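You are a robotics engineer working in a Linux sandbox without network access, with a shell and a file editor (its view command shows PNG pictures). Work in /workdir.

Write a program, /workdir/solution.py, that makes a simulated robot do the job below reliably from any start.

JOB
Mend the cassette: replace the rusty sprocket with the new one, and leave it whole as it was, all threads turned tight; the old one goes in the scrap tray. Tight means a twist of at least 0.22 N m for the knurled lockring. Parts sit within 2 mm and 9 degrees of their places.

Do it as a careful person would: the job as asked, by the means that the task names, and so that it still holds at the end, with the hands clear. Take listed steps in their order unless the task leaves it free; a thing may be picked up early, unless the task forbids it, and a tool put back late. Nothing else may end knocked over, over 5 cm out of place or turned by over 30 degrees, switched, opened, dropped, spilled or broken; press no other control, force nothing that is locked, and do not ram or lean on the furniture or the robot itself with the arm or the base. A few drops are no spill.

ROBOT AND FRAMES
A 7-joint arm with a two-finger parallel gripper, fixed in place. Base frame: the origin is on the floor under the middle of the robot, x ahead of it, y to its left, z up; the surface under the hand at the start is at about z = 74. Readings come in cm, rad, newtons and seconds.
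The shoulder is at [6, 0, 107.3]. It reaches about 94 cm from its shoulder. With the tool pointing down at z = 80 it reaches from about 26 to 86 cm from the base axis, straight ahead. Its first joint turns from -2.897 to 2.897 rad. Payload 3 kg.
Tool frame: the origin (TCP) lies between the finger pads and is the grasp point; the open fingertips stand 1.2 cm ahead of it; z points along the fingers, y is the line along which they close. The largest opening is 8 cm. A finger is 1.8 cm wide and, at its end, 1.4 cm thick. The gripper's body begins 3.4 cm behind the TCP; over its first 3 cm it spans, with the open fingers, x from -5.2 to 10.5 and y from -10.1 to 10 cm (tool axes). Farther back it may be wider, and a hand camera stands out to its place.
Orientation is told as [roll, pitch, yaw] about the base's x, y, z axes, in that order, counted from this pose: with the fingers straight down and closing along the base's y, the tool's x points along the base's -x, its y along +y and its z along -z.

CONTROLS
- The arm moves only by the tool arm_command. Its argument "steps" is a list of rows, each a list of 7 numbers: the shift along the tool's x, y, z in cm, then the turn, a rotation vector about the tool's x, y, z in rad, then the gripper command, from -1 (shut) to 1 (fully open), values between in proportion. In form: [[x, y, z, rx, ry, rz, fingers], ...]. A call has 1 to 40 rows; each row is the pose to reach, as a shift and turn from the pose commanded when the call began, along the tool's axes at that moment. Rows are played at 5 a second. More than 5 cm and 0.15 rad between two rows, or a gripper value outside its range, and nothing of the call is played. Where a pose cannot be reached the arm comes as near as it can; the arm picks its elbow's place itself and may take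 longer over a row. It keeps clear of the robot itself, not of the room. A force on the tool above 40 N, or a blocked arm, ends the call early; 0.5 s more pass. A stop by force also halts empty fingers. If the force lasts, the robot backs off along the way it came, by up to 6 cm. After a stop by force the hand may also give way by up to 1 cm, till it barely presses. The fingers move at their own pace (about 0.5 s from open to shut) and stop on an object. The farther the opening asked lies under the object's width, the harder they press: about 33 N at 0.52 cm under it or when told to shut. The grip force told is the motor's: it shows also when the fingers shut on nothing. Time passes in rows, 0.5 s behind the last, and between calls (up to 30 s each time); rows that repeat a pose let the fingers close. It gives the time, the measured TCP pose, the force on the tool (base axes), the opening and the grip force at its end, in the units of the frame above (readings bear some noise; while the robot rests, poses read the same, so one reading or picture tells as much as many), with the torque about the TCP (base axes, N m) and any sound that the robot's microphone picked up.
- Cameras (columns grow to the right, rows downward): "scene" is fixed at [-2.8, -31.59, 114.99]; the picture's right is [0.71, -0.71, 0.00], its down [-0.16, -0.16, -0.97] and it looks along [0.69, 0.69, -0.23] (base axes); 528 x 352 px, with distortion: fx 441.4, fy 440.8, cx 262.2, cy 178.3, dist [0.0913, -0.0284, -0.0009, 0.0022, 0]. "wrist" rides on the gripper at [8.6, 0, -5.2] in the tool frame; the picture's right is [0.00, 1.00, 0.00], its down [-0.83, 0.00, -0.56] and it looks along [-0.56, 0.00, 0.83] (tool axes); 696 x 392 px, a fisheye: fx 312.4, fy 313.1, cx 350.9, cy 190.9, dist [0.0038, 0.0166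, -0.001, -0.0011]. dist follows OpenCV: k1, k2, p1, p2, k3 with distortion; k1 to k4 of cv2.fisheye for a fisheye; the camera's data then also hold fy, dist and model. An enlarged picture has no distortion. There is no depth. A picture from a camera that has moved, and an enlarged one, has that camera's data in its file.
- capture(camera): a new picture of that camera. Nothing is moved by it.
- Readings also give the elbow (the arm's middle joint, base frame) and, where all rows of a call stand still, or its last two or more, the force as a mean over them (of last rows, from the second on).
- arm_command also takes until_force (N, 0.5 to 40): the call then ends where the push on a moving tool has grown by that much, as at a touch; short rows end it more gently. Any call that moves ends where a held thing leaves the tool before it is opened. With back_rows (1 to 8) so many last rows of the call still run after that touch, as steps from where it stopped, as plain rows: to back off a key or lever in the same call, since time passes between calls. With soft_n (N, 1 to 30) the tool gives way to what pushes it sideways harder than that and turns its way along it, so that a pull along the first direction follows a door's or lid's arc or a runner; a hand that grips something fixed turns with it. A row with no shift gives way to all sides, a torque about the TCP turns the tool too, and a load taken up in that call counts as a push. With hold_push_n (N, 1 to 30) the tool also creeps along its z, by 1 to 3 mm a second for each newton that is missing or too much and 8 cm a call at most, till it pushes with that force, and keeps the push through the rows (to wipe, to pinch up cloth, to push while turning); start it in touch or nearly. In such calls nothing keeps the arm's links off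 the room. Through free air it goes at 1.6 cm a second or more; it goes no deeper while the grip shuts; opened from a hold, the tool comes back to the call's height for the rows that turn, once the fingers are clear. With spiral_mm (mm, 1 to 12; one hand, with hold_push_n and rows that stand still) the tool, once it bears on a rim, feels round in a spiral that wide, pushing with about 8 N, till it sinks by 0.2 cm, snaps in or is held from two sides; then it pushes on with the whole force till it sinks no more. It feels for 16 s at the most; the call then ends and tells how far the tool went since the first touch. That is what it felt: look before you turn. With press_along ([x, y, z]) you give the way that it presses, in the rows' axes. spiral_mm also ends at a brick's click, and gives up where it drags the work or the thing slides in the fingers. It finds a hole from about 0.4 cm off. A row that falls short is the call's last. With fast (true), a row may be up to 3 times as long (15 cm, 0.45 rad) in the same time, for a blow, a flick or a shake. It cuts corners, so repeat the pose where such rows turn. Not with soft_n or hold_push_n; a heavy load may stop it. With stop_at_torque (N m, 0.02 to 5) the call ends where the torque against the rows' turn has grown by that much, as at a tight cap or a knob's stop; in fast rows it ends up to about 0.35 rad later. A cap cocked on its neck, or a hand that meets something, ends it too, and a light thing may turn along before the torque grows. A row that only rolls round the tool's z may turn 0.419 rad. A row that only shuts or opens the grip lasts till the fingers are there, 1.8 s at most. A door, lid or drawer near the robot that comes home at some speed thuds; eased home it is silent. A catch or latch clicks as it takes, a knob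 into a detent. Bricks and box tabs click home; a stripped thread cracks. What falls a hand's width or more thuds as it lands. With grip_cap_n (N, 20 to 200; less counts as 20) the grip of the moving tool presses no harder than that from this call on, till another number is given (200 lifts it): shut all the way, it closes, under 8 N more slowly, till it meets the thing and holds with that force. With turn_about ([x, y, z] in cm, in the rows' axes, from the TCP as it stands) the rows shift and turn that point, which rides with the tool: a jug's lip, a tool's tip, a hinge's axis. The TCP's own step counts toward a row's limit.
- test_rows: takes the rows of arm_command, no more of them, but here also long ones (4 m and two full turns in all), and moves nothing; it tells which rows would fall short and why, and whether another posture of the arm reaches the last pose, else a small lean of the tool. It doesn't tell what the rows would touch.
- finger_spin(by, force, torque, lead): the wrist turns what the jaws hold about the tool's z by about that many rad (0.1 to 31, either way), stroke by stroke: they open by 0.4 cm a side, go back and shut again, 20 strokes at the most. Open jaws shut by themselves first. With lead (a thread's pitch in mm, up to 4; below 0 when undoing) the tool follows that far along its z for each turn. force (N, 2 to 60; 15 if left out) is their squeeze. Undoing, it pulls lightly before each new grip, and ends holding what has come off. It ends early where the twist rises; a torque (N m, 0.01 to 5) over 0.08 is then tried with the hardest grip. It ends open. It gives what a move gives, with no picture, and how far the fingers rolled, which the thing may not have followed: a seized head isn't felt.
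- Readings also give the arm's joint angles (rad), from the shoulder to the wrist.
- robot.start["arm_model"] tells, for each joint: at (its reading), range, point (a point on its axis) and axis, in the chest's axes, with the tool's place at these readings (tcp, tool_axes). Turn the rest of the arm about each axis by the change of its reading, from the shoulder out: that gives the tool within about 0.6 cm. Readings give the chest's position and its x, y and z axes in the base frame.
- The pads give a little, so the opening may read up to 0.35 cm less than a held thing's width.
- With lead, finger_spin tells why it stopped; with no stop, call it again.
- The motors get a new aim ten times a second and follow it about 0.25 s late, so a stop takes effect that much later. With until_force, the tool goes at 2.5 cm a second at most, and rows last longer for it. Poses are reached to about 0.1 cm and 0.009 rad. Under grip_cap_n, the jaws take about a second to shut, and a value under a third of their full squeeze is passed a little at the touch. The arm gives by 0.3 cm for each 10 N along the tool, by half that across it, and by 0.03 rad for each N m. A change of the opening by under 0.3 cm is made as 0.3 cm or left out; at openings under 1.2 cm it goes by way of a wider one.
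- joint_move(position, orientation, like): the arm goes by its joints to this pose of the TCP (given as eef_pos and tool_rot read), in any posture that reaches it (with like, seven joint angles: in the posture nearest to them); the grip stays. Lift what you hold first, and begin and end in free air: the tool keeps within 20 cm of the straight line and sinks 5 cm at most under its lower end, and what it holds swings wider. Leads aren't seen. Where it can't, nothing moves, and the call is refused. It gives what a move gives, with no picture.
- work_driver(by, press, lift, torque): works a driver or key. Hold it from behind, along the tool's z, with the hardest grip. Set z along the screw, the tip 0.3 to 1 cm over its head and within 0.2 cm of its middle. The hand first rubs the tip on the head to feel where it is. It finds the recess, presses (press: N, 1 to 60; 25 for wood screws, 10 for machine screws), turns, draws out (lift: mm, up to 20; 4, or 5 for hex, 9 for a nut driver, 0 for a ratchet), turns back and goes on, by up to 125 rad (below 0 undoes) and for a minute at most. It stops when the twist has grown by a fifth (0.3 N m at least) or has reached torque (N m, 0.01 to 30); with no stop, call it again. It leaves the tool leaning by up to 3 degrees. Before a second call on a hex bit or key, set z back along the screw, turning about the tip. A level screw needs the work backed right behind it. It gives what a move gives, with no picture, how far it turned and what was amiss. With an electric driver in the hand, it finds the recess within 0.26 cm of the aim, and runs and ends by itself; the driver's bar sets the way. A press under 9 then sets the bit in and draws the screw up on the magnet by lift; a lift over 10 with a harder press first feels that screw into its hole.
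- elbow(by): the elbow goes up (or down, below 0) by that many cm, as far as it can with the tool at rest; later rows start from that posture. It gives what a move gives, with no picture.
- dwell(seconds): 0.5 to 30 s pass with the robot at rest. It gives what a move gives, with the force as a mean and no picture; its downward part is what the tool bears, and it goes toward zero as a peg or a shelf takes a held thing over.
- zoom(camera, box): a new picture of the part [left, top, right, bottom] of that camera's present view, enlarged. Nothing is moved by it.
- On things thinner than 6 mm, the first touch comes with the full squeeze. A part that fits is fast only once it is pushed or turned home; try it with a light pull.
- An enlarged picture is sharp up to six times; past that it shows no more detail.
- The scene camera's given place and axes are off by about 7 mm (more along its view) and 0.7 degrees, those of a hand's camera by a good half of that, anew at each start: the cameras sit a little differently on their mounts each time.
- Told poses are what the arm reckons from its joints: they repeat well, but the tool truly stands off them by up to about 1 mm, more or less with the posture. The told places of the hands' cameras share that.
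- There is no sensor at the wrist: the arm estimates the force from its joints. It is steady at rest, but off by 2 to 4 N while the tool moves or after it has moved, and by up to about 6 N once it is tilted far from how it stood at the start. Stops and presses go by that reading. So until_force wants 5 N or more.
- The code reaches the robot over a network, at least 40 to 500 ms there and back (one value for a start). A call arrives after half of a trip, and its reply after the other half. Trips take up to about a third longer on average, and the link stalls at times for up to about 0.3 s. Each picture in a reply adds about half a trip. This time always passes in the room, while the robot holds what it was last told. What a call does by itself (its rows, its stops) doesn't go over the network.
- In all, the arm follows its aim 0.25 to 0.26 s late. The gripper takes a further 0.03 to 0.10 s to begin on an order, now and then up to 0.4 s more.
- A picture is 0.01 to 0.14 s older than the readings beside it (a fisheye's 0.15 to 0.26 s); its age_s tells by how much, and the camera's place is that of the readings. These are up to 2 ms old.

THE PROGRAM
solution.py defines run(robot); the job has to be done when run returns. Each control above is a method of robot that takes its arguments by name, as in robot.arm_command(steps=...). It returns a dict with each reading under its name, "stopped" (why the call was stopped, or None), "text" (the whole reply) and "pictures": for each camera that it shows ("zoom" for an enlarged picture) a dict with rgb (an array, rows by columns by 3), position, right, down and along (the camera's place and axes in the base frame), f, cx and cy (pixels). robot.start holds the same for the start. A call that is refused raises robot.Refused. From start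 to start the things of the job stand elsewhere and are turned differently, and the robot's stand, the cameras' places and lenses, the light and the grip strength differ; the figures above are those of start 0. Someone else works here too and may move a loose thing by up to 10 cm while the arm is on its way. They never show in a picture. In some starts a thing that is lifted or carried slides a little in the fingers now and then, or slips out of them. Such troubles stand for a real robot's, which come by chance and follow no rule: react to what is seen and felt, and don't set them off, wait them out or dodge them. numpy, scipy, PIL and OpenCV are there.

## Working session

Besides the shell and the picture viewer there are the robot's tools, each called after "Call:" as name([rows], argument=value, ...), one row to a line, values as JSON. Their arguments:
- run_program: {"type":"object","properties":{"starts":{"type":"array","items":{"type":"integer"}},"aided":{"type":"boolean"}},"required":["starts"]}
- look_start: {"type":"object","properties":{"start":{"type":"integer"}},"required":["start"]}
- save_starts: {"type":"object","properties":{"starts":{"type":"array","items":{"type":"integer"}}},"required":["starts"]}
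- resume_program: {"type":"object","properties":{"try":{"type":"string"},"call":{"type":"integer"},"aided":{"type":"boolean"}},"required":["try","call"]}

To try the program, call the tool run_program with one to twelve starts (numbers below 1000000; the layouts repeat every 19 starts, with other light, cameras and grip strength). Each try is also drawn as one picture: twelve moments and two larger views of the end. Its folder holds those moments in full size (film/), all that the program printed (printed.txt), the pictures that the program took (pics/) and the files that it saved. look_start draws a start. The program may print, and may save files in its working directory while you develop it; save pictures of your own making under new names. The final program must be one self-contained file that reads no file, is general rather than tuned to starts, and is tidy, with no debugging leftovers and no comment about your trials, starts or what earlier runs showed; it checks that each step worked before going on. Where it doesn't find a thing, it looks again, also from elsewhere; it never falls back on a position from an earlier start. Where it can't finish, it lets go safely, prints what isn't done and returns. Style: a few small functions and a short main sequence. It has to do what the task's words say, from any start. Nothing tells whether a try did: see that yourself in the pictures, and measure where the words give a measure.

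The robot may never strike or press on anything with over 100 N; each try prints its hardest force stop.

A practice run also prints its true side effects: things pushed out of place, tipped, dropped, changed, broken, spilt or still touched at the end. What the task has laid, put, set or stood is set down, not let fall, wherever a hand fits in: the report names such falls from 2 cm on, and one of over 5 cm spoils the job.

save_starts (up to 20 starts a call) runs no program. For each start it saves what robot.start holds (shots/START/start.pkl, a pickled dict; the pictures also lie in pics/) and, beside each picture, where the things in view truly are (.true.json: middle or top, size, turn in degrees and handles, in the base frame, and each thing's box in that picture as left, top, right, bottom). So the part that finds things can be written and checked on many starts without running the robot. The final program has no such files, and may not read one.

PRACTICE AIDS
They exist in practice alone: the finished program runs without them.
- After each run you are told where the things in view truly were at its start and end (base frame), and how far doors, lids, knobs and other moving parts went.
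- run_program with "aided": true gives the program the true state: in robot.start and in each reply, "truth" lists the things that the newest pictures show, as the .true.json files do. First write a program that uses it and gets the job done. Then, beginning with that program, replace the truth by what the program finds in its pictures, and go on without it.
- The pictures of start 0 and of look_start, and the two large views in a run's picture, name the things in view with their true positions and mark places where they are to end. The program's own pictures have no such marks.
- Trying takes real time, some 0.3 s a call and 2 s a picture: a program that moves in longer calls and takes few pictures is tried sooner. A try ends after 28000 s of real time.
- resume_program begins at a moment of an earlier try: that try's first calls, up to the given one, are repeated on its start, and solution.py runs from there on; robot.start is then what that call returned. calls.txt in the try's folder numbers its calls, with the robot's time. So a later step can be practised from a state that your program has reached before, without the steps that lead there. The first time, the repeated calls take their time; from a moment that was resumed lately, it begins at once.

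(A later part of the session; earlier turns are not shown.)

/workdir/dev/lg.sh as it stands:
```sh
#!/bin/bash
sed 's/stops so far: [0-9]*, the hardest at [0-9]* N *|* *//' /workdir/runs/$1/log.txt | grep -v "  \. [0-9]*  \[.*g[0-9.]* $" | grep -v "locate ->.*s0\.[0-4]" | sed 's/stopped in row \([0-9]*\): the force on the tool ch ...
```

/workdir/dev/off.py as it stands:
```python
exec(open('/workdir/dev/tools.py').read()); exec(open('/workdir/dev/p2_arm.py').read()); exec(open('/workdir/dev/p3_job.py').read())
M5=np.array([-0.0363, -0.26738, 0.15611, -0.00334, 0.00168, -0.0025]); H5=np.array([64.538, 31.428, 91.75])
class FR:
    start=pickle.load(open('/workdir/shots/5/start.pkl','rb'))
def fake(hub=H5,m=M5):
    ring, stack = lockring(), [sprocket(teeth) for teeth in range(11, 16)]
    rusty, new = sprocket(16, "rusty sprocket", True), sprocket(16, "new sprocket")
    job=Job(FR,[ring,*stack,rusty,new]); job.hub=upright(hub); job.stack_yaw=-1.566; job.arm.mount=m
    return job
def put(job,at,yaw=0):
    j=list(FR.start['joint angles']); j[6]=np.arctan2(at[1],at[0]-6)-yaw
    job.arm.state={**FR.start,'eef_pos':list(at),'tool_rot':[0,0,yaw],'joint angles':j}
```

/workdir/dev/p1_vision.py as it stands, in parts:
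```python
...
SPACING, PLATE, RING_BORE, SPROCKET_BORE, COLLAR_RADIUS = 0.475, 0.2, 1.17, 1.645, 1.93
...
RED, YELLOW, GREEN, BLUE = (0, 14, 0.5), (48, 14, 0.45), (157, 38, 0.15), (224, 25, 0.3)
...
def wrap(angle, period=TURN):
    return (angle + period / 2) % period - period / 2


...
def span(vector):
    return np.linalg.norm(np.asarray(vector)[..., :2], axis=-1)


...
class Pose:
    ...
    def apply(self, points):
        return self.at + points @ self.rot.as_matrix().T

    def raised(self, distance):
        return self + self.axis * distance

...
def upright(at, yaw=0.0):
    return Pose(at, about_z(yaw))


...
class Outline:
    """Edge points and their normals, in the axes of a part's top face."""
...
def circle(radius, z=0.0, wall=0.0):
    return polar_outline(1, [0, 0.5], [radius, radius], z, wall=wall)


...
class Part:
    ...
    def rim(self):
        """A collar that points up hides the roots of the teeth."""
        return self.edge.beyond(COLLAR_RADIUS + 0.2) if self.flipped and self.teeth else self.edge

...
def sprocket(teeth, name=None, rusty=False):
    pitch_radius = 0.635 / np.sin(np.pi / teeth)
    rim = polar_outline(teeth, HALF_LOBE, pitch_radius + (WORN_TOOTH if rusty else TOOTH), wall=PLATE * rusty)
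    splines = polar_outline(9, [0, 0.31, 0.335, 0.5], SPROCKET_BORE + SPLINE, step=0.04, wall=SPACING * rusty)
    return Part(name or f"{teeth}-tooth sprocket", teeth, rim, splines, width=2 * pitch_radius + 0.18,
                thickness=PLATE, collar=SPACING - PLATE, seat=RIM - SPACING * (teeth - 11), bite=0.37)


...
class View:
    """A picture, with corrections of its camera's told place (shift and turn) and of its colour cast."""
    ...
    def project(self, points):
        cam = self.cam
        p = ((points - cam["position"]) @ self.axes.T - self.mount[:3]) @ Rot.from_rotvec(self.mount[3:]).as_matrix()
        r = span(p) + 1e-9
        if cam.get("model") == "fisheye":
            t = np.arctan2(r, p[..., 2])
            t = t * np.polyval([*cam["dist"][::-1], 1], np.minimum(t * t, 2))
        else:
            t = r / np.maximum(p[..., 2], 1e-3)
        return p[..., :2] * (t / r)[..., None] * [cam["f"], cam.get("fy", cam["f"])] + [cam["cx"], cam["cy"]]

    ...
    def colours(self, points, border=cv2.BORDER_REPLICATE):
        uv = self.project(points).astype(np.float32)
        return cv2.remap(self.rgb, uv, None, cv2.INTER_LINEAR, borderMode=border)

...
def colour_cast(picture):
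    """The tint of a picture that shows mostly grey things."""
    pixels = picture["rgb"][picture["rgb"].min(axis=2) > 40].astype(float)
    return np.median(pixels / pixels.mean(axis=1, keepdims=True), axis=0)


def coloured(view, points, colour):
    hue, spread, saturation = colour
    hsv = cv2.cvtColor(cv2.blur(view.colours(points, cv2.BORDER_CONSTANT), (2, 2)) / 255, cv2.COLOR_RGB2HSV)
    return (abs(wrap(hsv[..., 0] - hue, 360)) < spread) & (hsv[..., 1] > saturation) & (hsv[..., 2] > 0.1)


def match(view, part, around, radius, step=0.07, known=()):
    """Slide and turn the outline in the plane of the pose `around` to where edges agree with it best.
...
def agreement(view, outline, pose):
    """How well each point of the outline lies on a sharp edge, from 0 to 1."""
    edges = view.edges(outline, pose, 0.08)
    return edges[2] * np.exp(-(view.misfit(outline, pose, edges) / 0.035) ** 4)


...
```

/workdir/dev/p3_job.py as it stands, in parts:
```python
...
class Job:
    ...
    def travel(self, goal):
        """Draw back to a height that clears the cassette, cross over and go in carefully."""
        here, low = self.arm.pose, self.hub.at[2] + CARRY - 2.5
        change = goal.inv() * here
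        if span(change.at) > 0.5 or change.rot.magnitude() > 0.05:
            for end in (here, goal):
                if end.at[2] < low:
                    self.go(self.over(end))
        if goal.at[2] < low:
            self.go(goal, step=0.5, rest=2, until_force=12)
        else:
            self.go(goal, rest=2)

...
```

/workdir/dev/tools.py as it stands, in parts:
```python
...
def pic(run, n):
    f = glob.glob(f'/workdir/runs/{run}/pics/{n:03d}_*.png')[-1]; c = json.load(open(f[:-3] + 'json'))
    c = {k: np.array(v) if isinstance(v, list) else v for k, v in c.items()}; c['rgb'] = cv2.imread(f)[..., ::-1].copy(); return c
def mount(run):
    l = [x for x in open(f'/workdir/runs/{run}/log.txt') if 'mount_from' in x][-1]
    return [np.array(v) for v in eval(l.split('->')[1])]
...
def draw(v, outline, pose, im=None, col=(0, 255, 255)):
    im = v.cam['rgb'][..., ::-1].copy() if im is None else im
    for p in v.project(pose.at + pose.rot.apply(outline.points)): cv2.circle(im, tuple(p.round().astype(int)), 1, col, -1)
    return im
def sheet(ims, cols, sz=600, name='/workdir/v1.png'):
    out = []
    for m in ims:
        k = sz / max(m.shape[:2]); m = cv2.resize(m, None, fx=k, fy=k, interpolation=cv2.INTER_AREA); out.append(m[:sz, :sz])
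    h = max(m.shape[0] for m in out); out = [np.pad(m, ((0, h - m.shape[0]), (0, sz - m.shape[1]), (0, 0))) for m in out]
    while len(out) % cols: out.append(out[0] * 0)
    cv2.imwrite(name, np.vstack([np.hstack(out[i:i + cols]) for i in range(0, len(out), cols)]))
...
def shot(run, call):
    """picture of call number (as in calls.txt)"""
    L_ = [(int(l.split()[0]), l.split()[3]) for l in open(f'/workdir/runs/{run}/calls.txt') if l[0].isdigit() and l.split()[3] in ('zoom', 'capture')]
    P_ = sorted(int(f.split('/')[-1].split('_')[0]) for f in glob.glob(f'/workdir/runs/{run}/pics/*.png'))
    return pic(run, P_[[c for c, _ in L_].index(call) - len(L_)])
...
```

Call:
run_program(starts=[19,20,40,8,9,11])

```text
start 19: the program ran to its end; ended at 990 s after 469 calls; force stops 0; side effects: none; picture: runs/030_start19/film.png
truly, at the start (base frame, cm): new sprocket middle [70.6, 14.4, 76.4], turned -90.0 degrees; fifteen tooth sprocket middle [64.6, 31.4, 88.9], turned -90.0 degrees; fourteen tooth sprocket middle [64.6, 31.4, 89.4], turned -90.0 degrees; thirteen tooth sprocket middle [64.6, 31.4, 89.8], turned -90.0 degrees; twelve tooth sprocket middle [64.6, 31.4, 90.3], turned -90.0 degrees; eleven tooth sprocket middle [64.6, 31.4, 90.8], turned -90.0 degrees; knurled lockring middle [64.6, 31.4, 91.2], turned -90.0 degrees; rusty sprocket middle [64.6, 31.4, 88.4], turned -90.0 degrees; scrap tray top [57.6, 7.4, 75.8], turned 90.0 degrees; rear hub in its axle vice middle [64.6, 31.4, 83.7], turned -90.0 degrees
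truly, at the end (base frame, cm): new sprocket middle [70.6, 14.4, 76.4], turned -90.0 degrees; fifteen tooth sprocket middle [59.4, 18.9, 75.6], turned -10.0 degrees; fourteen tooth sprocket middle [52.3, 48.0, 75.6], turned -100.0 degrees; thirteen tooth sprocket middle [52.3, 39.9, 75.6], turned -101.0 degrees; twelve tooth sprocket middle [52.0, 32.0, 75.6], turned -101.0 degrees; eleven tooth sprocket middle [51.9, 24.7, 75.6], turned -101.0 degrees; knurled lockring middle [51.4, 18.0, 76.0], turned 91.0 degrees; rusty sprocket middle [57.7, 7.1, 76.0], turned -101.0 degrees; scrap tray top [57.6, 7.1, 75.8], turned 90.0 degrees; scrap tray middle [57.6, 7.1, 76.8], turned -90.0 degrees; rear hub in its axle vice middle [64.6, 31.4, 83.7], turned -90.0 degrees; cassette work board middle [64.6, 31.4, 75.1], turned -90.0 degrees
lay_aside, 14-tooth sprocket: the 15-tooth sprocket comes along with it
scrap, rusty sprocket: the rusty sprocket is not in the tray
scrap, rusty sprocket: the rusty sprocket is not in the tray
scrap, rusty sprocket: the rusty sprocket is not in the tray
scrap, rusty sprocket: the rusty sprocket is not in the tray
scrap, rusty sprocket: the rusty sprocket is not in the tray
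scrap, rusty sprocket: the rusty sprocket is not in the tray
scrap, rusty sprocket: the rusty sprocket is not in the tray
s [469, 990.1]

start 20: the program ran to its end; ended at 972 s after 383 calls; force stops 0; side effects: sprocket worn was dropped, not set down; picture: runs/030_start20/film.png
truly, at the start (base frame, cm): new sprocket middle [70.6, 14.4, 76.4], turned -90.0 degrees; fifteen tooth sprocket middle [64.6, 31.4, 88.9], turned -90.0 degrees; fourteen tooth sprocket middle [64.6, 31.4, 89.4], turned -90.0 degrees; thirteen tooth sprocket middle [64.6, 31.4, 89.8], turned -90.0 degrees; twelve tooth sprocket middle [64.6, 31.4, 90.3], turned -90.0 degrees; eleven tooth sprocket middle [64.6, 31.4, 90.8], turned -90.0 degrees; knurled lockring middle [64.6, 31.4, 91.2], turned -90.0 degrees; rusty sprocket middle [64.6, 31.4, 88.4], turned -90.0 degrees; scrap tray top [57.6, 7.4, 75.8], turned 90.0 degrees; rear hub in its axle vice middle [64.6, 31.4, 83.7], turned -90.0 degrees; scrap tray middle [57.6, 7.4, 76.8], turned -90.0 degrees
truly, at the end (base frame, cm): new sprocket middle [70.6, 14.4, 76.4], turned -90.0 degrees; fifteen tooth sprocket middle [59.3, 18.7, 75.6], turned -10.0 degrees; fourteen tooth sprocket middle [52.4, 48.4, 75.6], turned -101.0 degrees; thirteen tooth sprocket middle [52.2, 40.2, 75.6], turned -100.0 degrees; twelve tooth sprocket middle [51.9, 32.4, 75.6], turned -80.0 degrees; eleven tooth sprocket middle [51.8, 25.0, 75.6], turned -100.0 degrees; knurled lockring middle [51.4, 18.1, 76.0], turned 95.0 degrees; rusty sprocket middle [57.6, 4.9, 76.0], turned -100.0 degrees; scrap tray top [57.6, 7.1, 75.8], turned 90.0 degrees; scrap tray middle [57.6, 7.1, 76.8], turned -90.0 degrees; rear hub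 in its axle vice middle [64.6, 31.4, 83.7], turned -90.0 degrees; cassette work board middle [64.6, 31.4, 75.1], turned -90.0 degrees; towel middle [76.7, -32.0, 76.1], its own corners [[67.9, -34.5, 74.1], [73.5, -23.2, 74.1], [72.1, -19.9, 75.3], [80.9, -35.3, 75.2]], 25% lying open
lay_aside, 12-tooth sprocket: stopped in row 37: the held thing left the tool; the commanded pose is now the measured one
scrap, rusty sprocket: the rusty sprocket is not in the tray
scrap, rusty sprocket: the rusty sprocket is not in the tray
scrap, rusty sprocket: stopped in row 35: the force on the tool changed by as much as was asked; the commanded pose now lies on the row's line, as far
scrap, rusty sprocket: the rusty sprocket is not in the tray
scrap, rusty sprocket: the rusty sprocket is [383, 971.5]

start 40: the program ran to its end; ended at 1166 s after 487 calls; force stops 0; side effects: none; picture: runs/030_start40/film.png
truly, at the start (base frame, cm): new sprocket middle [75.6, 4.4, 76.4], turned -90.0 degrees; fifteen tooth sprocket middle [69.6, 21.4, 88.9], turned -90.0 degrees; fourteen tooth sprocket middle [69.6, 21.4, 89.4], turned -90.0 degrees; thirteen tooth sprocket middle [69.6, 21.4, 89.8], turned -90.0 degrees; twelve tooth sprocket middle [69.6, 21.4, 90.3], turned -90.0 degrees; eleven tooth sprocket middle [69.6, 21.4, 90.8], turned -90.0 degrees; knurled lockring middle [69.6, 21.4, 91.2], turned -90.0 degrees; rusty sprocket middle [69.6, 21.4, 88.4], turned -90.0 degrees; scrap tray top [62.6, -2.6, 75.8], turned 90.0 degrees
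truly, at the end (base frame, cm): new sprocket middle [75.6, 4.4, 76.4], turned -90.0 degrees; fifteen tooth sprocket middle [57.5, 38.7, 75.6], turned -120.0 degrees; fourteen tooth sprocket middle [57.5, 38.7, 76.1], turned -120.0 degrees; thirteen tooth sprocket middle [57.2, 30.2, 75.6], turned -100.0 degrees; twelve tooth sprocket middle [57.0, 22.4, 75.6], turned -100.0 degrees; eleven tooth sprocket middle [56.8, 15.1, 75.6], turned -100.0 degrees; knurled lockring middle [56.4, 8.0, 76.0], turned 90.0 degrees; rusty sprocket middle [62.7, -2.3, 76.0], turned -61.0 degrees; scrap tray top [62.6, -2.3, 75.8], turned 90.0 degrees; scrap tray middle [62.6, -2.3, 76.8], turned -90.0 degrees; rear hub in its axle vice middle [69.6, 21.4, 83.7], turned -90.0 degrees; cassette work board middle [69.6, 21.4, 75.1], turned -90.0 degrees
lay_aside, 15-tooth sprocket: the fingers missed the 15-tooth sprocket
scrap, rusty sprocket: the rusty sprocket is not in the tray
scrap, rusty sprocket: the rusty sprocket is not in the tray
scrap, rusty sprocket: the rusty sprocket is not in the tray
scrap, rusty sprocket: the rusty sprocket is not in the tray
scrap, rusty sprocket: the rusty sprocket is not in the tray
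scrap, rusty sprocket: the rusty sprocket is not in the tray
scrap, rusty sprocket: the rusty sprocket is not in the tray
sc [487, 1165.8]

start 8: the program ran to its end; ended at 974 s after 445 calls; force stops 0; side effects: none; picture: runs/030_start8/film.png
truly, at the start (base frame, cm): new sprocket middle [70.6, 14.4, 76.4], turned -90.0 degrees; fifteen tooth sprocket middle [64.6, 31.4, 88.9], turned -90.0 degrees; fourteen tooth sprocket middle [64.6, 31.4, 89.4], turned -90.0 degrees; thirteen tooth sprocket middle [64.6, 31.4, 89.8], turned -90.0 degrees; twelve tooth sprocket middle [64.6, 31.4, 90.3], turned -90.0 degrees; eleven tooth sprocket middle [64.6, 31.4, 90.8], turned -90.0 degrees; knurled lockring middle [64.6, 31.4, 91.2], turned -90.0 degrees; rusty sprocket middle [64.6, 31.4, 88.4], turned -90.0 degrees; scrap tray top [57.6, 7.4, 75.8], turned 90.0 degrees; scrap tray middle [57.6, 7.4, 76.8], turned -90.0 degrees
truly, at the end (base frame, cm): new sprocket middle [70.6, 14.4, 76.4], turned -90.0 degrees; fifteen tooth sprocket middle [59.2, 18.8, 75.6], turned -10.0 degrees; fourteen tooth sprocket middle [52.4, 48.5, 75.6], turned -100.0 degrees; thirteen tooth sprocket middle [52.2, 40.2, 75.6], turned -100.0 degrees; twelve tooth sprocket middle [52.1, 32.4, 75.6], turned -100.0 degrees; eleven tooth sprocket middle [51.9, 25.0, 75.6], turned -100.0 degrees; knurled lockring middle [51.4, 18.0, 76.0], turned 90.0 degrees; rusty sprocket middle [57.6, 7.3, 76.0], turned -101.0 degrees; scrap tray top [57.6, 7.3, 75.8], turned 90.0 degrees; scrap tray middle [57.6, 7.3, 76.8], turned -90.0 degrees; rear hub in its axle vice middle [64.6, 31.4, 83.7], turned -90.0 degrees; cassette work board middle [64.6, 31.4,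 75.1], turned -90.0 degrees
scrap, rusty sprocket: the rusty sprocket is not in the tray
scrap, rusty sprocket: the rusty sprocket is not in the tray
scrap, rusty sprocket: stopped in row 35: the force on the tool changed by as much as was asked; the commanded pose now lies on the row's line, as far
scrap, rusty sprocket: the rusty sprocket is not in the tray
scrap, rusty sprocket: the rusty sprocket is not in the tray
scrap, rusty sprocket: the rusty sprocket is not in the tray
scrap, rusty sprocket: the rusty sprocket is [445, 973.5]

start 9: the program ran to its end; ended at 960 s after 445 calls; force stops 0; side effects: none; picture: runs/030_start9/film.png
truly, at the start (base frame, cm): new sprocket middle [70.6, 9.4, 76.4], turned -90.0 degrees; fifteen tooth sprocket middle [64.6, 26.4, 88.9], turned -90.0 degrees; fourteen tooth sprocket middle [64.6, 26.4, 89.4], turned -90.0 degrees; thirteen tooth sprocket middle [64.6, 26.4, 89.8], turned -90.0 degrees; twelve tooth sprocket middle [64.6, 26.4, 90.3], turned -90.0 degrees; eleven tooth sprocket middle [64.6, 26.4, 90.8], turned -90.0 degrees; knurled lockring middle [64.6, 26.4, 91.2], turned -90.0 degrees; rusty sprocket middle [64.6, 26.4, 88.4], turned -90.0 degrees; scrap tray top [57.6, 2.4, 75.8], turned 90.0 degrees; scrap tray middle [57.6, 2.4, 76.8], turned -90.0 degrees
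truly, at the end (base frame, cm): new sprocket middle [70.6, 9.4, 76.4], turned -90.0 degrees; fifteen tooth sprocket middle [59.3, 13.9, 75.6], turned -10.0 degrees; fourteen tooth sprocket middle [52.5, 43.4, 75.6], turned -101.0 degrees; thirteen tooth sprocket middle [52.1, 35.1, 75.6], turned -100.0 degrees; twelve tooth sprocket middle [52.1, 27.4, 75.6], turned -101.0 degrees; eleven tooth sprocket middle [51.8, 20.0, 75.6], turned -100.0 degrees; knurled lockring middle [51.4, 13.0, 76.0], turned 91.0 degrees; rusty sprocket middle [57.7, 2.2, 76.0], turned -100.0 degrees; scrap tray top [57.6, 2.2, 75.8], turned 90.0 degrees; scrap tray middle [57.6, 2.2, 76.8], turned -90.0 degrees; rear hub in its axle vice middle [64.6, 26.4, 83.7], turned -90.0 degrees; cassette work board middle [64.6, 26.4, 75.1], turned -90.0 degrees
scrap, rusty sprocket: the rusty sprocket is not in the tray
scrap, rusty sprocket: stopped in row 35: the force on the tool changed by as much as was asked; the commanded pose now lies on the row's line, as far
scrap, rusty sprocket: the rusty sprocket is not in the tray
scrap, rusty sprocket: the rusty sprocket is not in the tray
scrap, rusty sprocket: the rusty sprocket is not in the tray
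scrap, rusty sprocket: the rusty sprocket is not in the tray
scrap, rusty sprocket: the rusty sprocket is [445, 959.5]

start 11: the program ran to its end; ended at 972 s after 447 calls; force stops 0; side effects: sprocket worn was dropped, not set down; picture: runs/030_start11/film.png
truly, at the start (base frame, cm): new sprocket middle [70.6, 19.4, 76.4], turned -90.0 degrees; fifteen tooth sprocket middle [64.6, 36.4, 88.9], turned -90.0 degrees; fourteen tooth sprocket middle [64.6, 36.4, 89.4], turned -90.0 degrees; thirteen tooth sprocket middle [64.6, 36.4, 89.8], turned -90.0 degrees; twelve tooth sprocket middle [64.6, 36.4, 90.3], turned -90.0 degrees; eleven tooth sprocket middle [64.6, 36.4, 90.8], turned -90.0 degrees; knurled lockring middle [64.6, 36.4, 91.2], turned -90.0 degrees; rusty sprocket middle [64.6, 36.4, 88.4], turned -90.0 degrees; scrap tray top [57.6, 12.4, 75.8], turned 90.0 degrees
truly, at the end (base frame, cm): new sprocket middle [70.6, 19.4, 76.4], turned -90.0 degrees; fifteen tooth sprocket middle [59.2, 23.8, 75.6], turned -10.0 degrees; fourteen tooth sprocket middle [52.4, 53.4, 75.6], turned -100.0 degrees; thirteen tooth sprocket middle [52.2, 45.3, 75.6], turned -100.0 degrees; twelve tooth sprocket middle [52.0, 37.4, 75.6], turned -100.0 degrees; eleven tooth sprocket middle [51.8, 30.0, 75.6], turned -100.0 degrees; knurled lockring middle [51.3, 23.1, 76.0], turned 90.0 degrees; rusty sprocket middle [57.6, 12.4, 76.0], turned -101.0 degrees; scrap tray top [57.6, 12.3, 75.8], turned 90.0 degrees; scrap tray middle [57.6, 12.3, 76.8], turned -90.0 degrees; rear hub in its axle vice middle [64.6, 36.4, 83.7], turned -90.0 degrees; cassette work board middle [64.6, 36.4, 75.1], turned -90.0 degrees
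scrap, rusty sprocket: the rusty sprocket is not in the tray
scrap, rusty sprocket: the rusty sprocket is not in the tray
scrap, rusty sprocket: the rusty sprocket is not in the tray
scrap, rusty sprocket: the rusty sprocket is not in the tray
scrap, rusty sprocket: the rusty sprocket is not in the tray
scrap, rusty sprocket: the rusty sprocket is not in the tray
scrap, rusty sprocket: stopped in row 7: the held thing left the tool; the commanded pose is now the measured one
scrap, rusty sprocke [447, 972.2]
```

```bash
cd /workdir/dev; for s in 19 8; do ./lg.sh 030_start$s 150 | grep -A14 -m1 "in_tray rusty" ; done; awk '/in_tray rusty/{c++} c==1' ../runs/030_start9/log.txt | grep locate | head -4; for s in 19 20 40 8 9 11; do echo $s $(awk '/lift_alone/{f=1} /park|spot_tray/{f=0} f&&/match/' ../runs/030_start$s/log.txt | sed 's/.* s\(.*\)>/\1/'); done
```

```text
 162  378.7  in_tray rusty
 162  378.7   find_tray 
 165  381.7    spot_tray -> <[57.57, 7.43, 75.42] y90.6 t0.0 s1.00>
 165  381.7   find_tray -> <[57.57, 7.43, 75.82] y0.6 t0.0 s0.00>
 166  381.7    locate -> <[57.54, 7.48, 76.2] y-98.8 t1.3 s0.86> rus  like 0.77
 166  381.7    locate -> <[57.56, 7.48, 76.18] y-98.8 t1.3 s0.86> rus flipped like 0.72
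 166  381.7    locate -> <[57.49, 7.48, 76.25] y-99.7 t0.2 s0.67> new  like 0.81
 166  381.7    locate -> <[57.57, 7.48, 76.01] y-99.4 t1.5 s0.67> new flipped like 0.52
 166  381.7  in_tray -> False
 166  381.7  !! Retry in scrap: the rusty is not in the tray
scrap, rusty: the rusty sprocket is not in the tray
 166  381.7 empty_hand rusty
 168  385.9 scrap rusty
 168  385.9  in_tray rusty
 168  385.9   find_tray 
 146  362.0  in_tray rusty
 146  362.0   find_tray 
 149  365.1    spot_tray -> <[57.52, 7.36, 75.38] y90.0 t0.0 s1.00>
 149  365.1   find_tray -> <[57.52, 7.36, 75.78] y0.0 t0.0 s0.00>
 150  365.1    locate -> <[57.64, 7.37, 76.13] y-99.3 t1.3 s0.86> rus  like 0.77
 150  365.1    locate -> <[57.65, 7.37, 76.13] y-99.2 t1.4 s0.86> rus flipped like 0.71
 150  365.1    locate -> <[57.59, 7.37, 76.19] y-100.2 t0.3 s0.66> new  like 0.81
 150  365.1    locate -> <[57.68, 7.37, 75.89] y-99.9 t1.8 s0.66> new flipped like 0.51
 150  365.1  in_tray -> False
 150  365.1  !! Retry in scrap: the rusty is not in the tray
scrap, rusty: the rusty sprocket is not in the tray
 150  365.1 empty_hand rusty
 152  369.6 scrap rusty
 152  369.6  in_tray rusty
 152  369.6   find_tray 
 154  363.9    locate -> <[57.86, 2.49, 76.14] y-99.3 t1.0 s0.81> rus  like 0.76
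 154  363.9    locate -> <[57.86, 2.48, 76.15] y-99.3 t1.1 s0.82> rus flipped like 0.70
 154  363.9    locate -> <[57.8, 2.49, 76.21] y-100.1 t0.2 s0.67> new  like 0.79
 154  363.9    locate -> <[57.88, 2.49, 75.99] y-99.7 t0.6 s0.67> new flipped like 0.53
19 0.22 0.09 0.23 0.18 0.21 0.10 0.24 0.28 0.29 0.10 0.34 0.12
20 0.30 0.11 0.26 0.13 0.18 0.14 0.28 0.13 0.28 0.09
40 0.31 0.13 0.25 0.13 0.19 0.14 0.30 0.23
8 0.23 0.13 0.28 0.16 0.23 0.17 0.25 0.12 0.30 0.09
9 0.27 0.13 0.23 0.17 0.20 0.09 0.28 0.11 0.30 0.08
11 0.30 0.09 0.25 0.15 0.24 0.11 0.29 0.11 0.31 0.11
```

```bash
cd /workdir/dev; awk '/lay_aside 14/{f=1} /scrap rusty/{f=0} f' ../runs/030_start40/log.txt | sed 's/stops so far: [0-9]*, the hardest at [0-9]* N *|* *//; s/stopped in row \([0-9]*\): the force on the tool changed by as much as was asked/TOUCH\1/; s/-tooth sprocket/T/; s/until_force/uf/; s/  */ /g' | cut -c1-130 | head -75
```

```text
 94 258.6 lay_aside 14T
 95 260.5 . 6 [57.17, 30.25, 95.74] [0.0, 0.002, -0.002] F[0.5, -0.5, -1.3] Tz0.09 op6.04 g0.1 
 96 262.8 . 8 [69.52, 21.44, 98.8] [0.0, 0.0, -0.002] F[-0.3, 0.4, -0.1] Tz0.03 op6.04 g0.1 
 97 262.8 see_hub -> <[69.45, 21.48, 91.74] y-1.6 t0.0 s0.77>
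 97 262.8 grip 14T <[69.45, 21.48, 89.62] y-89.8 t0.0 s0.00>
 98 264.4 . 2 [69.48, 21.46, 95.72] [0.0, 0.002, 0.178] F[0.1, -0.2, -1.0] Tz0.24 op6.75 g0.1 
 99 267.1 . 10 {'uf': 12} [69.47, 21.5, 91.94] [0.0, 0.003, 0.18] F[0.5, -0.4, 0.0] Tz0.13 op6.75 g0.0 
 100 268.9 . 5 {'uf': 8} [69.44, 21.46, 90.43] [0.004, -0.004, 0.18] F[0.0, 0.2, -1.0] Tz-0.06 op6.75 g0.0 
 101 270.2 . 2 [69.44, 21.45, 90.39] [0.004, -0.004, 0.18] F[0.0, -0.1, -1.1] Tz-0.07 op5.73 g24.6 
 101 270.2 grip -> <[69.45, 21.48, 90.44] y10.2 t0.0 s0.00>
 101 270.2 lift_alone 14T
 102 271.9 . 5 {'uf': 25} [69.4, 21.43, 90.98] [0.004, -0.004, 0.18] F[0.2, 0.0, -2.0] Tz0.04 op5.73 g25.1 
 103 271.9 match -> <[69.31, 21.62, 89.14] y-80.2 t0.0 s0.30>
 103 271.9 match -> <[69.52, 21.41, 89.74] y-92.2 t0.0 s0.23>
 104 275.4 . 12 {'uf': 25} [69.44, 21.47, 93.77] [0.004, -0.004, 0.18] F[-0.3, -0.9, -1.4] Tz0.11 op5.73 g24.9 
 104 275.4 park 14T
 105 277.5 . 7 [57.38, 21.46, 95.77] [-0.002, -0.002, -0.004] F[0.3, -0.4, -1.1] Tz0.19 op5.73 g24.8 
 107 280.2 . 8 [57.46, 38.73, 95.65] [0.002, 0.003, 0.003] F[0.0, -0.2, -1.3] Tz0.07 op5.73 g25.3 
 108 280.2 set_down 14T <[57.25, 38.48, 75.39] y0.0 t0.0 s0.00>
 109 288.8 . 38 {'uf': 12} [57.24, 38.43, 77.71] [-0.005, 0.0, 0.005] F[-0.4, -0.6, -1.4] Tz-0.2 op5.73 g24.9 
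 110 291.5 . 19 {'uf': 5} [57.26, 38.48, 77.16] [-0.005, 0.0, -0.005] F[-1.0, -0.6, 0.5] Tz0.06 op5.73 g25.1 TOUCH10
 111 292.8 . 2 [57.26, 38.48, 77.16] [-0.005, 0.0, -0.003] F[-0.7, 0.0, 0.1] Tz0.06 op6.44 g0.1 
 112 294.3 . 4 [57.21, 38.47, 80.08] [-0.005, 0.0, -0.003] F[0.1, -0.1, -1.1] Tz0.06 op6.44 g0.0 
 112 294.3 lay_aside 15T
 113 296.2 . 6 [57.17, 38.37, 95.82] [0.003, 0.002, -0.005] F[0.0, -0.4, -1.6] Tz0.04 op6.44 g0.1 
 114 298.9 . 10 [69.56, 21.53, 98.78] [-0.002, -0.003, -0.003] F[-0.6, -0.7, -0.5] Tz-0.01 op6.44 g0.0 
 115 298.9 see_hub -> <[69.49, 21.49, 91.74] y-0.3 t0.0 s0.80>
 115 298.9 grip 15T <[69.49, 21.49, 89.14] y-89.8 t0.0 s0.00>
 116 300.6 . 2 [69.47, 21.53, 95.77] [0.003, 0.002, 0.183] F[-0.1, 0.1, -0.8] Tz0.07 op7.22 g0.1 
 117 303.5 . 11 {'uf': 12} [69.49, 21.47, 91.42] [0.003, 0.002, 0.181] F[0.5, -0.3, 0.1] Tz0.09 op7.22 g0.0 
 118 305.2 . 5 {'uf': 8} [69.51, 21.49, 89.98] [-0.005, -0.002, 0.181] F[-0.1, -0.7, -0.9] Tz0.1 op7.22 g0.0 
 119 307.0 . 2 [69.51, 21.46, 89.97] [-0.005, -0.002, 0.173] F[-0.2, -1.2, -0.2] Tz0.15 op3.51 g24.7 
 120 308.1 . 2 [69.5, 21.46, 89.96] [-0.005, -0.002, 0.173] F[-0.4, -1.1, -0.2] Tz0.18 op4.21 g0.0 
 121 309.4 . 3 [69.48, 21.44, 92.93] [-0.005, -0.002, 0.173] F[0.4, -0.2, -1.9] Tz0.08 op4.21 g0.0 
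 121 309.4 !! Retry in grip: the fingers missed the 15T
lay_aside, 15T: the fingers missed the 15-tooth sprocket
 121 309.4 empty_hand 15T
 122 310.6 . 2 [69.48, 21.45, 92.91] [-0.005, -0.002, 0.173] F[0.4, -0.1, -1.7] Tz0.06 op4.21 g0.0 
 123 311.9 . 3 [69.5, 21.41, 96.0] [-0.005, -0.002, 0.173] F[0.2, -0.1, -0.9] Tz0.05 op4.21 g0.1 
 123 311.9 lay_aside 15T
 123 311.9 see_lying 15T <[69.49, 21.49, 89.14] y-89.8 t0.0 s0.00>
 124 314.1 . 7 [69.49, 21.5, 96.44] [0.007, 0.0, -0.517] F[-0.3, -0.1, -0.6] Tz0.03 op4.21 g0.1 
 125 314.1 locate -> <[69.13, 21.55, 88.74] y-83.8 t2.5 s0.39> 15- like 0.39
 125 314.1 locate -> <[69.12, 21.55, 88.75] y-83.9 t2.8 s0.39> 15- flipped like 0.40
 126 326.0 . 6 [76.48, 21.52, 98.7] [-0.007, 0.0, 0.0] F[0.3, 0.6, -1.2] Tz0.01 op4.21 g0.0 
 127 326.0 locate -> <[69.12, 21.65, 89.45] y-84.4 t22.8 s0.45> 15- like 0.43
 127 326.0 locate -> <[69.13, 21.63, 89.41] y-84.3 t22.7 s0.45> 15- flipped like 0.43
 128 340.5 . 18 [65.42, 27.21, 98.83] [-0.002, 0.0, 2.199] F[0.4, -0.5, -1.6] Tz0.13 op4.21 g0.0 
 129 340.5 locate -> <[69.32, 21.64, 89.13] y-80.6 t12.4 s0.40> 15- like 0.44
 129 340.5 locate -> <[69.33, 21.62, 89.4] y-81.1 t14.9 s0.40> 15- flipped like 0.43
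 130 354.9 . 18 [57.45, 21.47, 95.72] [0.0, 0.002, -0.002] F[0.9, 0.2, -1.7] Tz0.16 op4.21 g0.0 
 131 354.9 match -> <[74.25, 5.22, 77.46] y-80.2 t0.0 s0.51>
 131 354.9 match -> <[75.35, 4.72, 76.66] y-101.8 t0.0 s0.53>
 131 354.9 match -> <[76.26, 3.52, 75.86] y-89.8 t0.0 s0.52>
 131 354.9 match -> <[77.76, 2.53, 74.46] y-89.8 t0.0 s0.41>
 131 354.9 see_lying 15T <[75.35, 4.72, 76.66] y-101.8 t0.0 s0.53>
 132 358.7 . 9 [75.43, 4.73, 95.63] [0.0, 0.001, -0.029] F[-0.1, 1.2, -1.0] Tz0.13 op4.21 g0.2 
 133 364.6 . 26 {'uf': 12} [75.34, 4.75, 84.04] [0.0, -0.002, -0.03] F[0.2, 0.3, -0.9] Tz0.01 op4.21 g0.1 
 134 364.6 locate -> <[75.45, 4.55, 77.16] y-97.2 t3.6 s0.37> 15- like 0.41
 134 364.6 locate -> <[75.42, 4.56, 77.22] y-97.4 t4.2 s0.37> 15- flipped like 0.38
 135 376.2 . 4 [75.3, 4.76, 95.69] [0.0, 0.0, -0.03] F[-0.3, 0.0, -0.9] Tz0.01 op4.21 g0.1 
 136 377.9 . 5 [82.38, 4.7, 98.77] [0.0, 0.0, -0.005] F[0.9, 0.1, -1.1] Tz0.11 op4.21 g0.0 
 137 377.9 locate -> <[75.17, 4.41, 77.97] y-107.4 t21.5 s0.42> 15- like 0.47
 137 377.9 locate -> <[75.18, 4.41, 77.96] y-107.8 t20.1 s0.42> 15- flipped like 0.48
 138 392.4 . 18 [71.26, 10.37, 98.8] [0.0, 0.002, 2.204] F[0.1, -0.5, -1.2] Tz-0.04 op4.21 g0.0 
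 139 392.4 locate -> <[75.82, 4.21, 77.99] y-95.6 t21.1 s0.43> 15- like 0.45
 139 392.4 locate -> <[75.82, 4.21, 78.0] y-95.6 t20.7 s0.43> 15- flipped like 0.47
 140 407.0 . 18 [61.41, -2.46, 95.74] [0.004, -0.002, 0.0] F[-0.1, -0.7, -1.6] Tz0.07 op4.21 g0.1 
 141 407.0 match -> <[57.41, 20.44, 77.46] y-94.6 t0.0 s0.20>
 141 407.0 match -> <[57.61, 21.34, 76.66] y-92.2 t0.0 s0.19>
 141 407.0 match -> <[56.53, 16.04, 75.86] y-92.2 t0.0 s0.21>
 141 407.0 match -> <[77.57, 4.61, 74.46] y-89.8 t0.0 s0.22>
 142 412.6 . 18 [59.56, 43.46, 95.69] [0.0, -0.001, -0.002] F[-0.4, 0.0, -1.0] Tz0.07 op4.21 g0.0 
 143 412.6 match -> <[57.21, 38.45, 77.46] y-85.0 t0.0 s0.37>
 143 412.6 match -> <[57.41, 38.25, 76.66] y-85.0 t0.0 s0.45>
```

```bash
cd /workdir/dev; cat > t11.py <<'E'
exec(open('off.py').read())
def pz(l):
    m=re.search(r'<(\[.*?\]) y(\S+)',l); return upright(np.array(eval(m[1])),np.radians(float(m[2])))
def cases(run):
    L=open(f'/workdir/runs/{run}/log.txt').read().split('\n'); m=mount(run)[0]
    for i,l in enumerate(L):
        if ' grip ' in l and '->' not in l and '<' in l: seat=pz(l)
        if 'lift_alone' in l and 'rusty' not in l and '!!' not in l and 'match' in L[i+2]+L[i+3]+L[i+4]:
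            n=int(l.split()[0])+2; T=int(l.split()[3][:2])
            yield T,seat,View(shot(run,n),m)
if __name__=='__main__':
  ims=[]
  for run,k in (('030_start40',3),('030_start19',3),('030_start19',4),('030_start20',2),('030_start8',2),('030_start8',0)):
    T,seat,v=list(cases(run))[k]; b=sprocket(T+1); s=seat.raised(-SPACING)
    im=draw(v,b.rim,s); ims.append(draw(v,b.rim,s.raised(.6),im,(255,0,255)))
  sheet(ims,3,620)
E
python3 t11.py
```

```text
(no output)
```

View /workdir/v1.png

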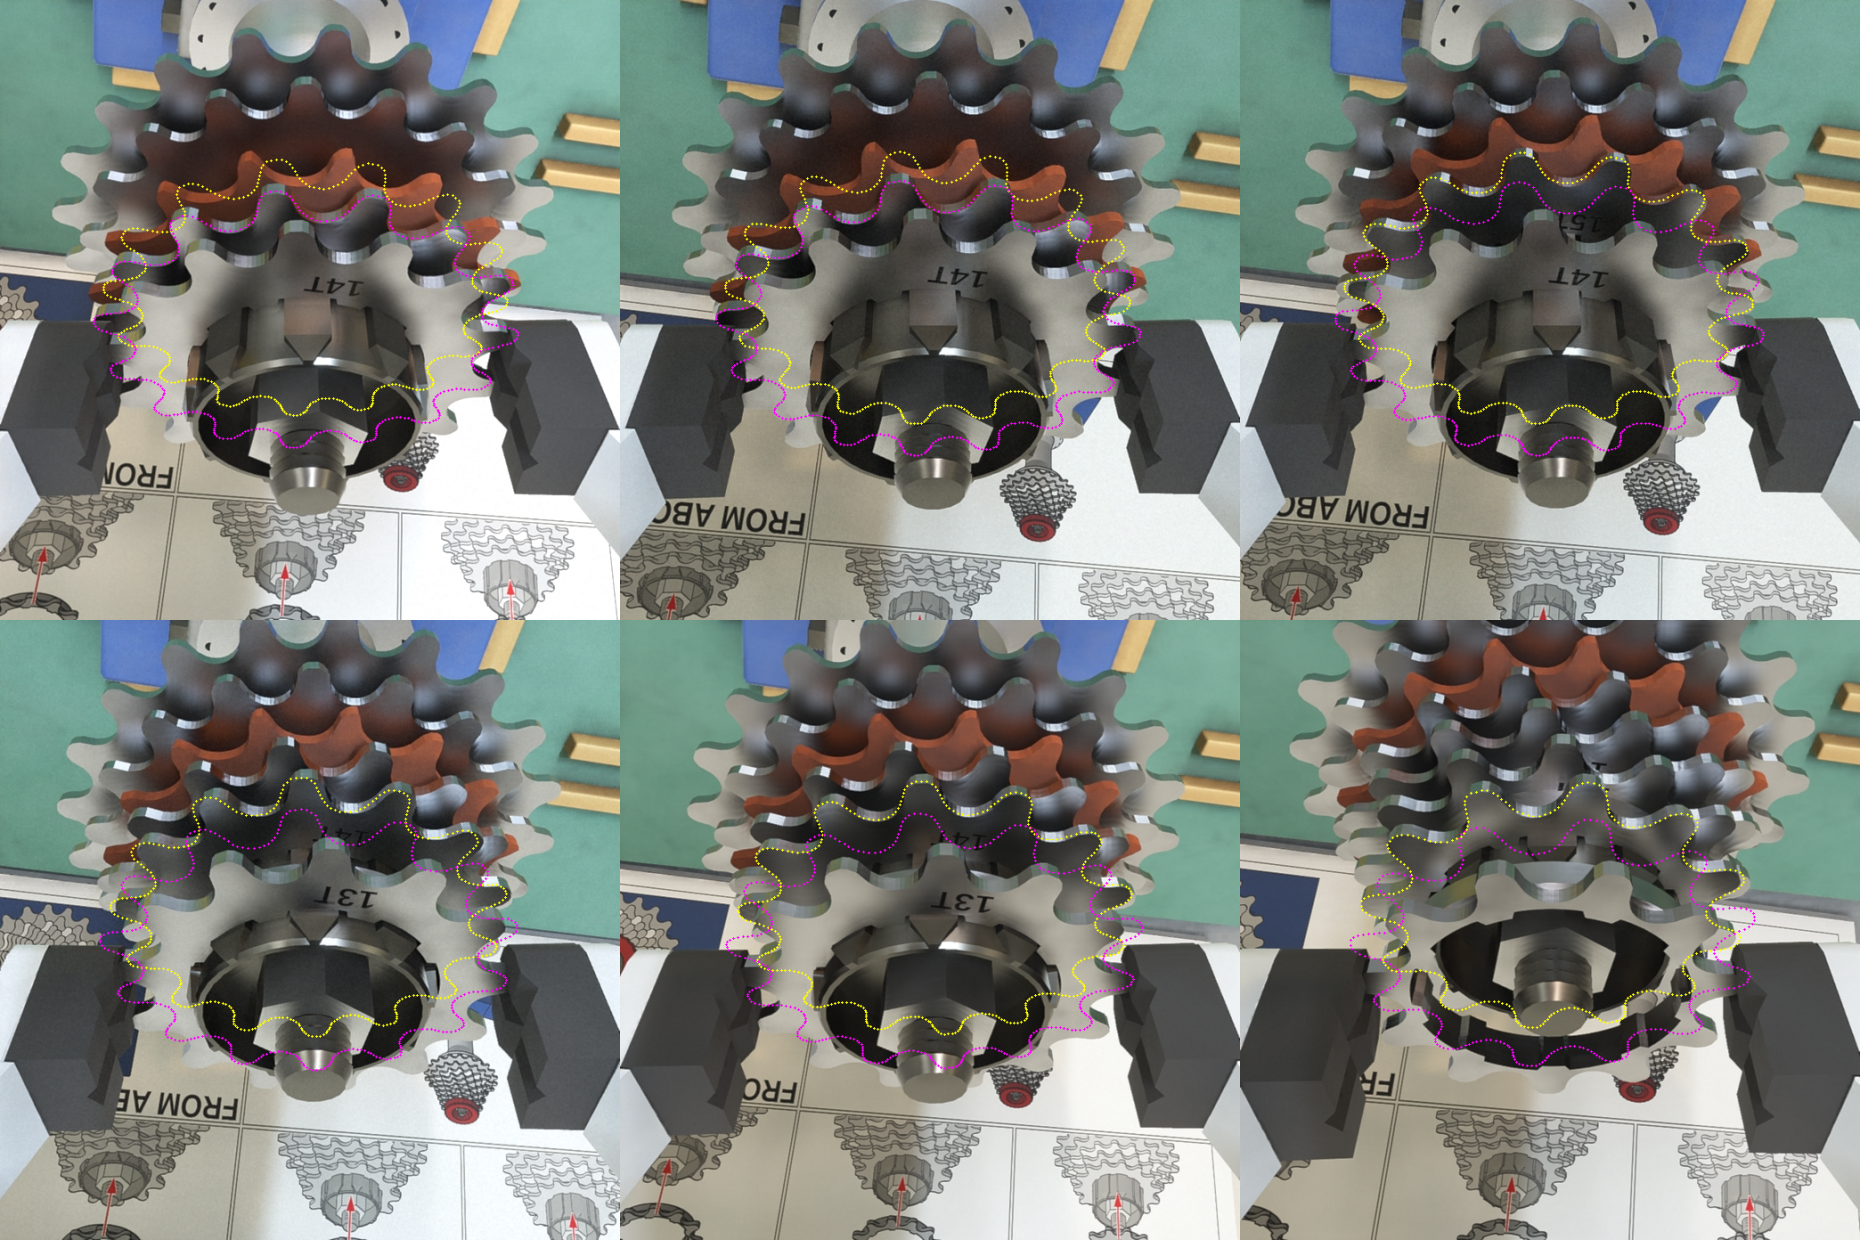

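```bash
cd /workdir/dev; cat > t12.py <<'E'
__name__='x'; exec(open('t11.py').read())
for s in (19,20,40,8,9,11):
  o=[]
  for T,seat,v in cases(f'030_start{s}'):
    b=sprocket(T+1,rusty=T==15); p=seat.raised(-SPACING)
    near=span(p.apply(b.rim.points)-v.cam['position'])<span(p.at-v.cam['position'])-1.5
    a=[agreement(v,b.rim,p.raised(h))[near].mean() for h in (0,.6)]
    a2=[max(agreement(v,b.rim,p.raised(h+d))[near].mean() for d in (-.06,0,.06)) for h in (0,.6)]
    o.append(f'{a[0]:.2f}/{a[1]:.2f}({a2[0]:.2f}/{a2[1]:.2f})')
  print(s,*o)
E
python3 t12.py
```

```text
19 0.64/0.44(0.64/0.50) 0.46/0.55(0.72/0.55) 0.41/0.47(0.76/0.47) 0.36/0.74(0.43/0.81) 0.36/0.41(0.70/0.49) 0.50/0.43(0.50/0.43)
20 0.45/0.38(0.57/0.44) 0.83/0.44(0.83/0.45) 0.30/0.46(0.30/0.46) 0.33/0.35(0.56/0.45) 0.64/0.37(0.70/0.37)
40 0.70/0.42(0.70/0.44) 0.34/0.46(0.51/0.46) 0.51/0.47(0.70/0.47) 0.30/0.60(0.34/0.61)
8 0.73/0.35(0.73/0.35) 0.54/0.51(0.54/0.51) 0.55/0.40(0.68/0.47) 0.30/0.37(0.57/0.38) 0.58/0.32(0.73/0.34)
9 0.75/0.28(0.75/0.41) 0.52/0.44(0.57/0.45) 0.42/0.49(0.82/0.49) 0.83/0.41(0.83/0.47) 0.40/0.43(0.40/0.43)
11 0.44/0.38(0.67/0.41) 0.38/0.41(0.38/0.50) 0.48/0.47(0.48/0.47) 0.53/0.41(0.53/0.45) 0.40/0.40(0.40/0.46)
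```

```bash
cd /workdir/dev; cat > t12.py <<'E'
__name__='x'; exec(open('t11.py').read())
def sc(v,b,p,cut):
    near=span(p.apply(b.rim.points)-v.cam['position'])<span(p.at-v.cam['position'])-cut
    o=Outline(b.rim.points[near],b.rim.normals[near],b.rim.walls[near])
    class Q: outline=o; teeth=0
    return match(v,Q,p,0.1,0.035).score, match(v,Q,p,0.1,0.05).score
for s in (19,20,40,8,9,11):
  o=[]
  for T,seat,v in cases(f'030_start{s}'):
    b=sprocket(T+1,rusty=T==15); p=seat.raised(-SPACING)
    a=[sc(v,b,p.raised(h),1.5) for h in (0,.6)]
    o.append(f'{a[0][0]:.2f}/{a[1][0]:.2f}({a[0][1]:.2f}/{a[1][1]:.2f})')
  print(s,*o)
E
python3 t12.py
```

```text
19 0.55/-0.02(0.44/-0.08) 0.63/0.06(0.58/-0.03) 0.67/0.03(0.56/0.01) 0.02/0.71(0.03/0.57) 0.75/0.06(0.61/0.06) 0.68/0.07(0.58/0.07)
20 0.55/0.06(0.46/0.02) 0.61/0.08(0.53/-0.05) 0.60/0.04(0.51/0.04) 0.57/0.09(0.39/0.06) 0.75/0.08(0.62/0.07)
40 0.52/0.10(0.49/0.05) 0.58/0.10(0.55/0.06) 0.63/0.04(0.55/0.02) 0.05/0.66(0.04/0.61)
8 0.63/0.10(0.59/-0.09) 0.61/0.07(0.54/0.04) 0.63/0.05(0.59/0.04) 0.69/0.10(0.52/0.11) 0.76/0.07(0.60/0.02)
9 0.46/0.05(0.46/-0.08) 0.66/0.11(0.59/0.07) 0.62/0.06(0.57/0.06) 0.72/0.05(0.65/0.03) 0.68/0.05(0.52/0.01)
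11 0.49/0.02(0.43/-0.01) 0.61/0.17(0.54/0.12) 0.59/0.06(0.55/0.08) 0.78/-0.00(0.68/-0.04) 0.72/0.07(0.58/0.04)
```

```bash
cd /workdir/dev; cat > t13.py <<'E'
exec(open('off.py').read())
def pz(l):
    m=re.search(r'<(\[.*?\]) y(\S+) t(\S+) s([\d.]+)',l); return upright(np.array(eval(m[1])),np.radians(float(m[2]))),float(m[4])
for run in sorted(glob.glob('/workdir/runs/030_*')+glob.glob('/workdir/runs/018_*')):
    run=run.split('/')[-1]; m=mount(run)[0]; seen=set(); o={}
    cast=colour_cast(pic(run,0)) if glob.glob(f'/workdir/runs/{run}/pics/000_*.png') else 1
    cur=None
    for l in open(f'/workdir/runs/{run}/log.txt'):
        mm=re.match(r'\s*\d+\s+[\d.]+ (lay_aside|scrap|slide_on|screw_on|measure_hub|read_splines) (\S\S\S)',l)
        if mm: cur=mm[2]
        if 'locate ->' in l and cur in ('rus','new','loc'):
            n=int(l.split()[0]); p,s=pz(l)
            if n in seen or s<.6: continue
            seen.add(n)
            try: v=View(shot(run,n),m,cast)
            except Exception as e: continue
            pts=p.apply(circle(2.3 if cur!='loc' else 1.7).points)[None]
            hsv=cv2.cvtColor(v.colours(pts)/255,cv2.COLOR_RGB2HSV)[0]
            o.setdefault(cur,[]).append((np.median(wrap(hsv[:,0],360)),np.median(hsv[:,1]),coloured(v,pts,(18,18,.3) if cur!='loc' else RED).mean()))
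    print(run,*[f'{k}[{len(a)}] h{min(x[0] for x in a):.0f}..{max(x[0] for x in a):.0f} s{min(x[1] for x in a):.2f}..{max(x[1] for x in a):.2f} f{min(x[2] for x in a):.2f}..{max(x[2] for x in a):.2f}' for k,a in o.items()],sep=' | ')
E
python3 t13.py
```

```text
018_start0 | loc[8] h0..159 s0.03..0.37 f0.12..0.35
018_start1 | loc[11] h-4..3 s0.31..0.84 f0.41..1.00 | rus[3] h15..17 s0.61..0.63 f1.00..1.00 | new[10] h29..33 s0.05..0.14 f0.00..0.00
018_start2 | loc[8] h-1..3 s0.53..0.84 f0.55..1.00
018_start4 | loc[11] h-0..3 s0.55..0.84 f0.55..1.00 | rus[3] h16..17 s0.63..0.63 f1.00..1.00 | new[3] h28..33 s0.05..0.08 f0.00..0.00
018_start5 | loc[11] h-23..4 s0.15..0.83 f0.34..1.00 | rus[3] h15..17 s0.60..0.62 f1.00..1.00 | new[3] h-33..28 s0.01..0.04 f0.00..0.00
018_start6 | loc[11] h-2..3 s0.53..0.84 f0.53..1.00 | rus[4] h15..16 s0.55..0.62 f0.67..1.00 | new[3] h23..30 s0.03..0.06 f0.00..0.00
030_start11 | loc[8] h0..3 s0.46..0.82 f0.45..0.84 | rus[44] h16..17 s0.61..0.63 f1.00..1.00
030_start19 | loc[8] h-0..3 s0.47..0.84 f0.47..1.00 | rus[45] h16..17 s0.62..0.65 f1.00..1.00
030_start20 | loc[8] h-108..38 s0.05..0.82 f0.26..0.62 | rus[38] h16..17 s0.60..0.63 f1.00..1.00
030_start40 | loc[8] h-25..36 s0.13..0.83 f0.27..0.60 | rus[45] h16..17 s0.60..0.62 f1.00..1.00
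030_start8 | loc[8] h-3..158 s0.13..0.83 f0.28..0.59 | rus[44] h16..16 s0.61..0.63 f1.00..1.00
030_start9 | loc[8] h-1..3 s0.56..0.84 f0.57..1.00 | rus[44] h16..16 s0.62..0.64 f1.00..1.00
```

```bash
cd /workdir/dev; cat > t10.py <<'E'
exec(open('tools.py').read())
ims=[]
for run in ('018_start0','030_start20'):
    ns=sorted({int(l.split()[0]) for l in open(f'/workdir/runs/{run}/log.txt') if 'locate ->' in l})[:8]
    ims+=[shot(run,n)['rgb'][...,::-1] for n in ns]
sheet(ims,8,200)
E
python3 t10.py
```

```text
(no output)
```

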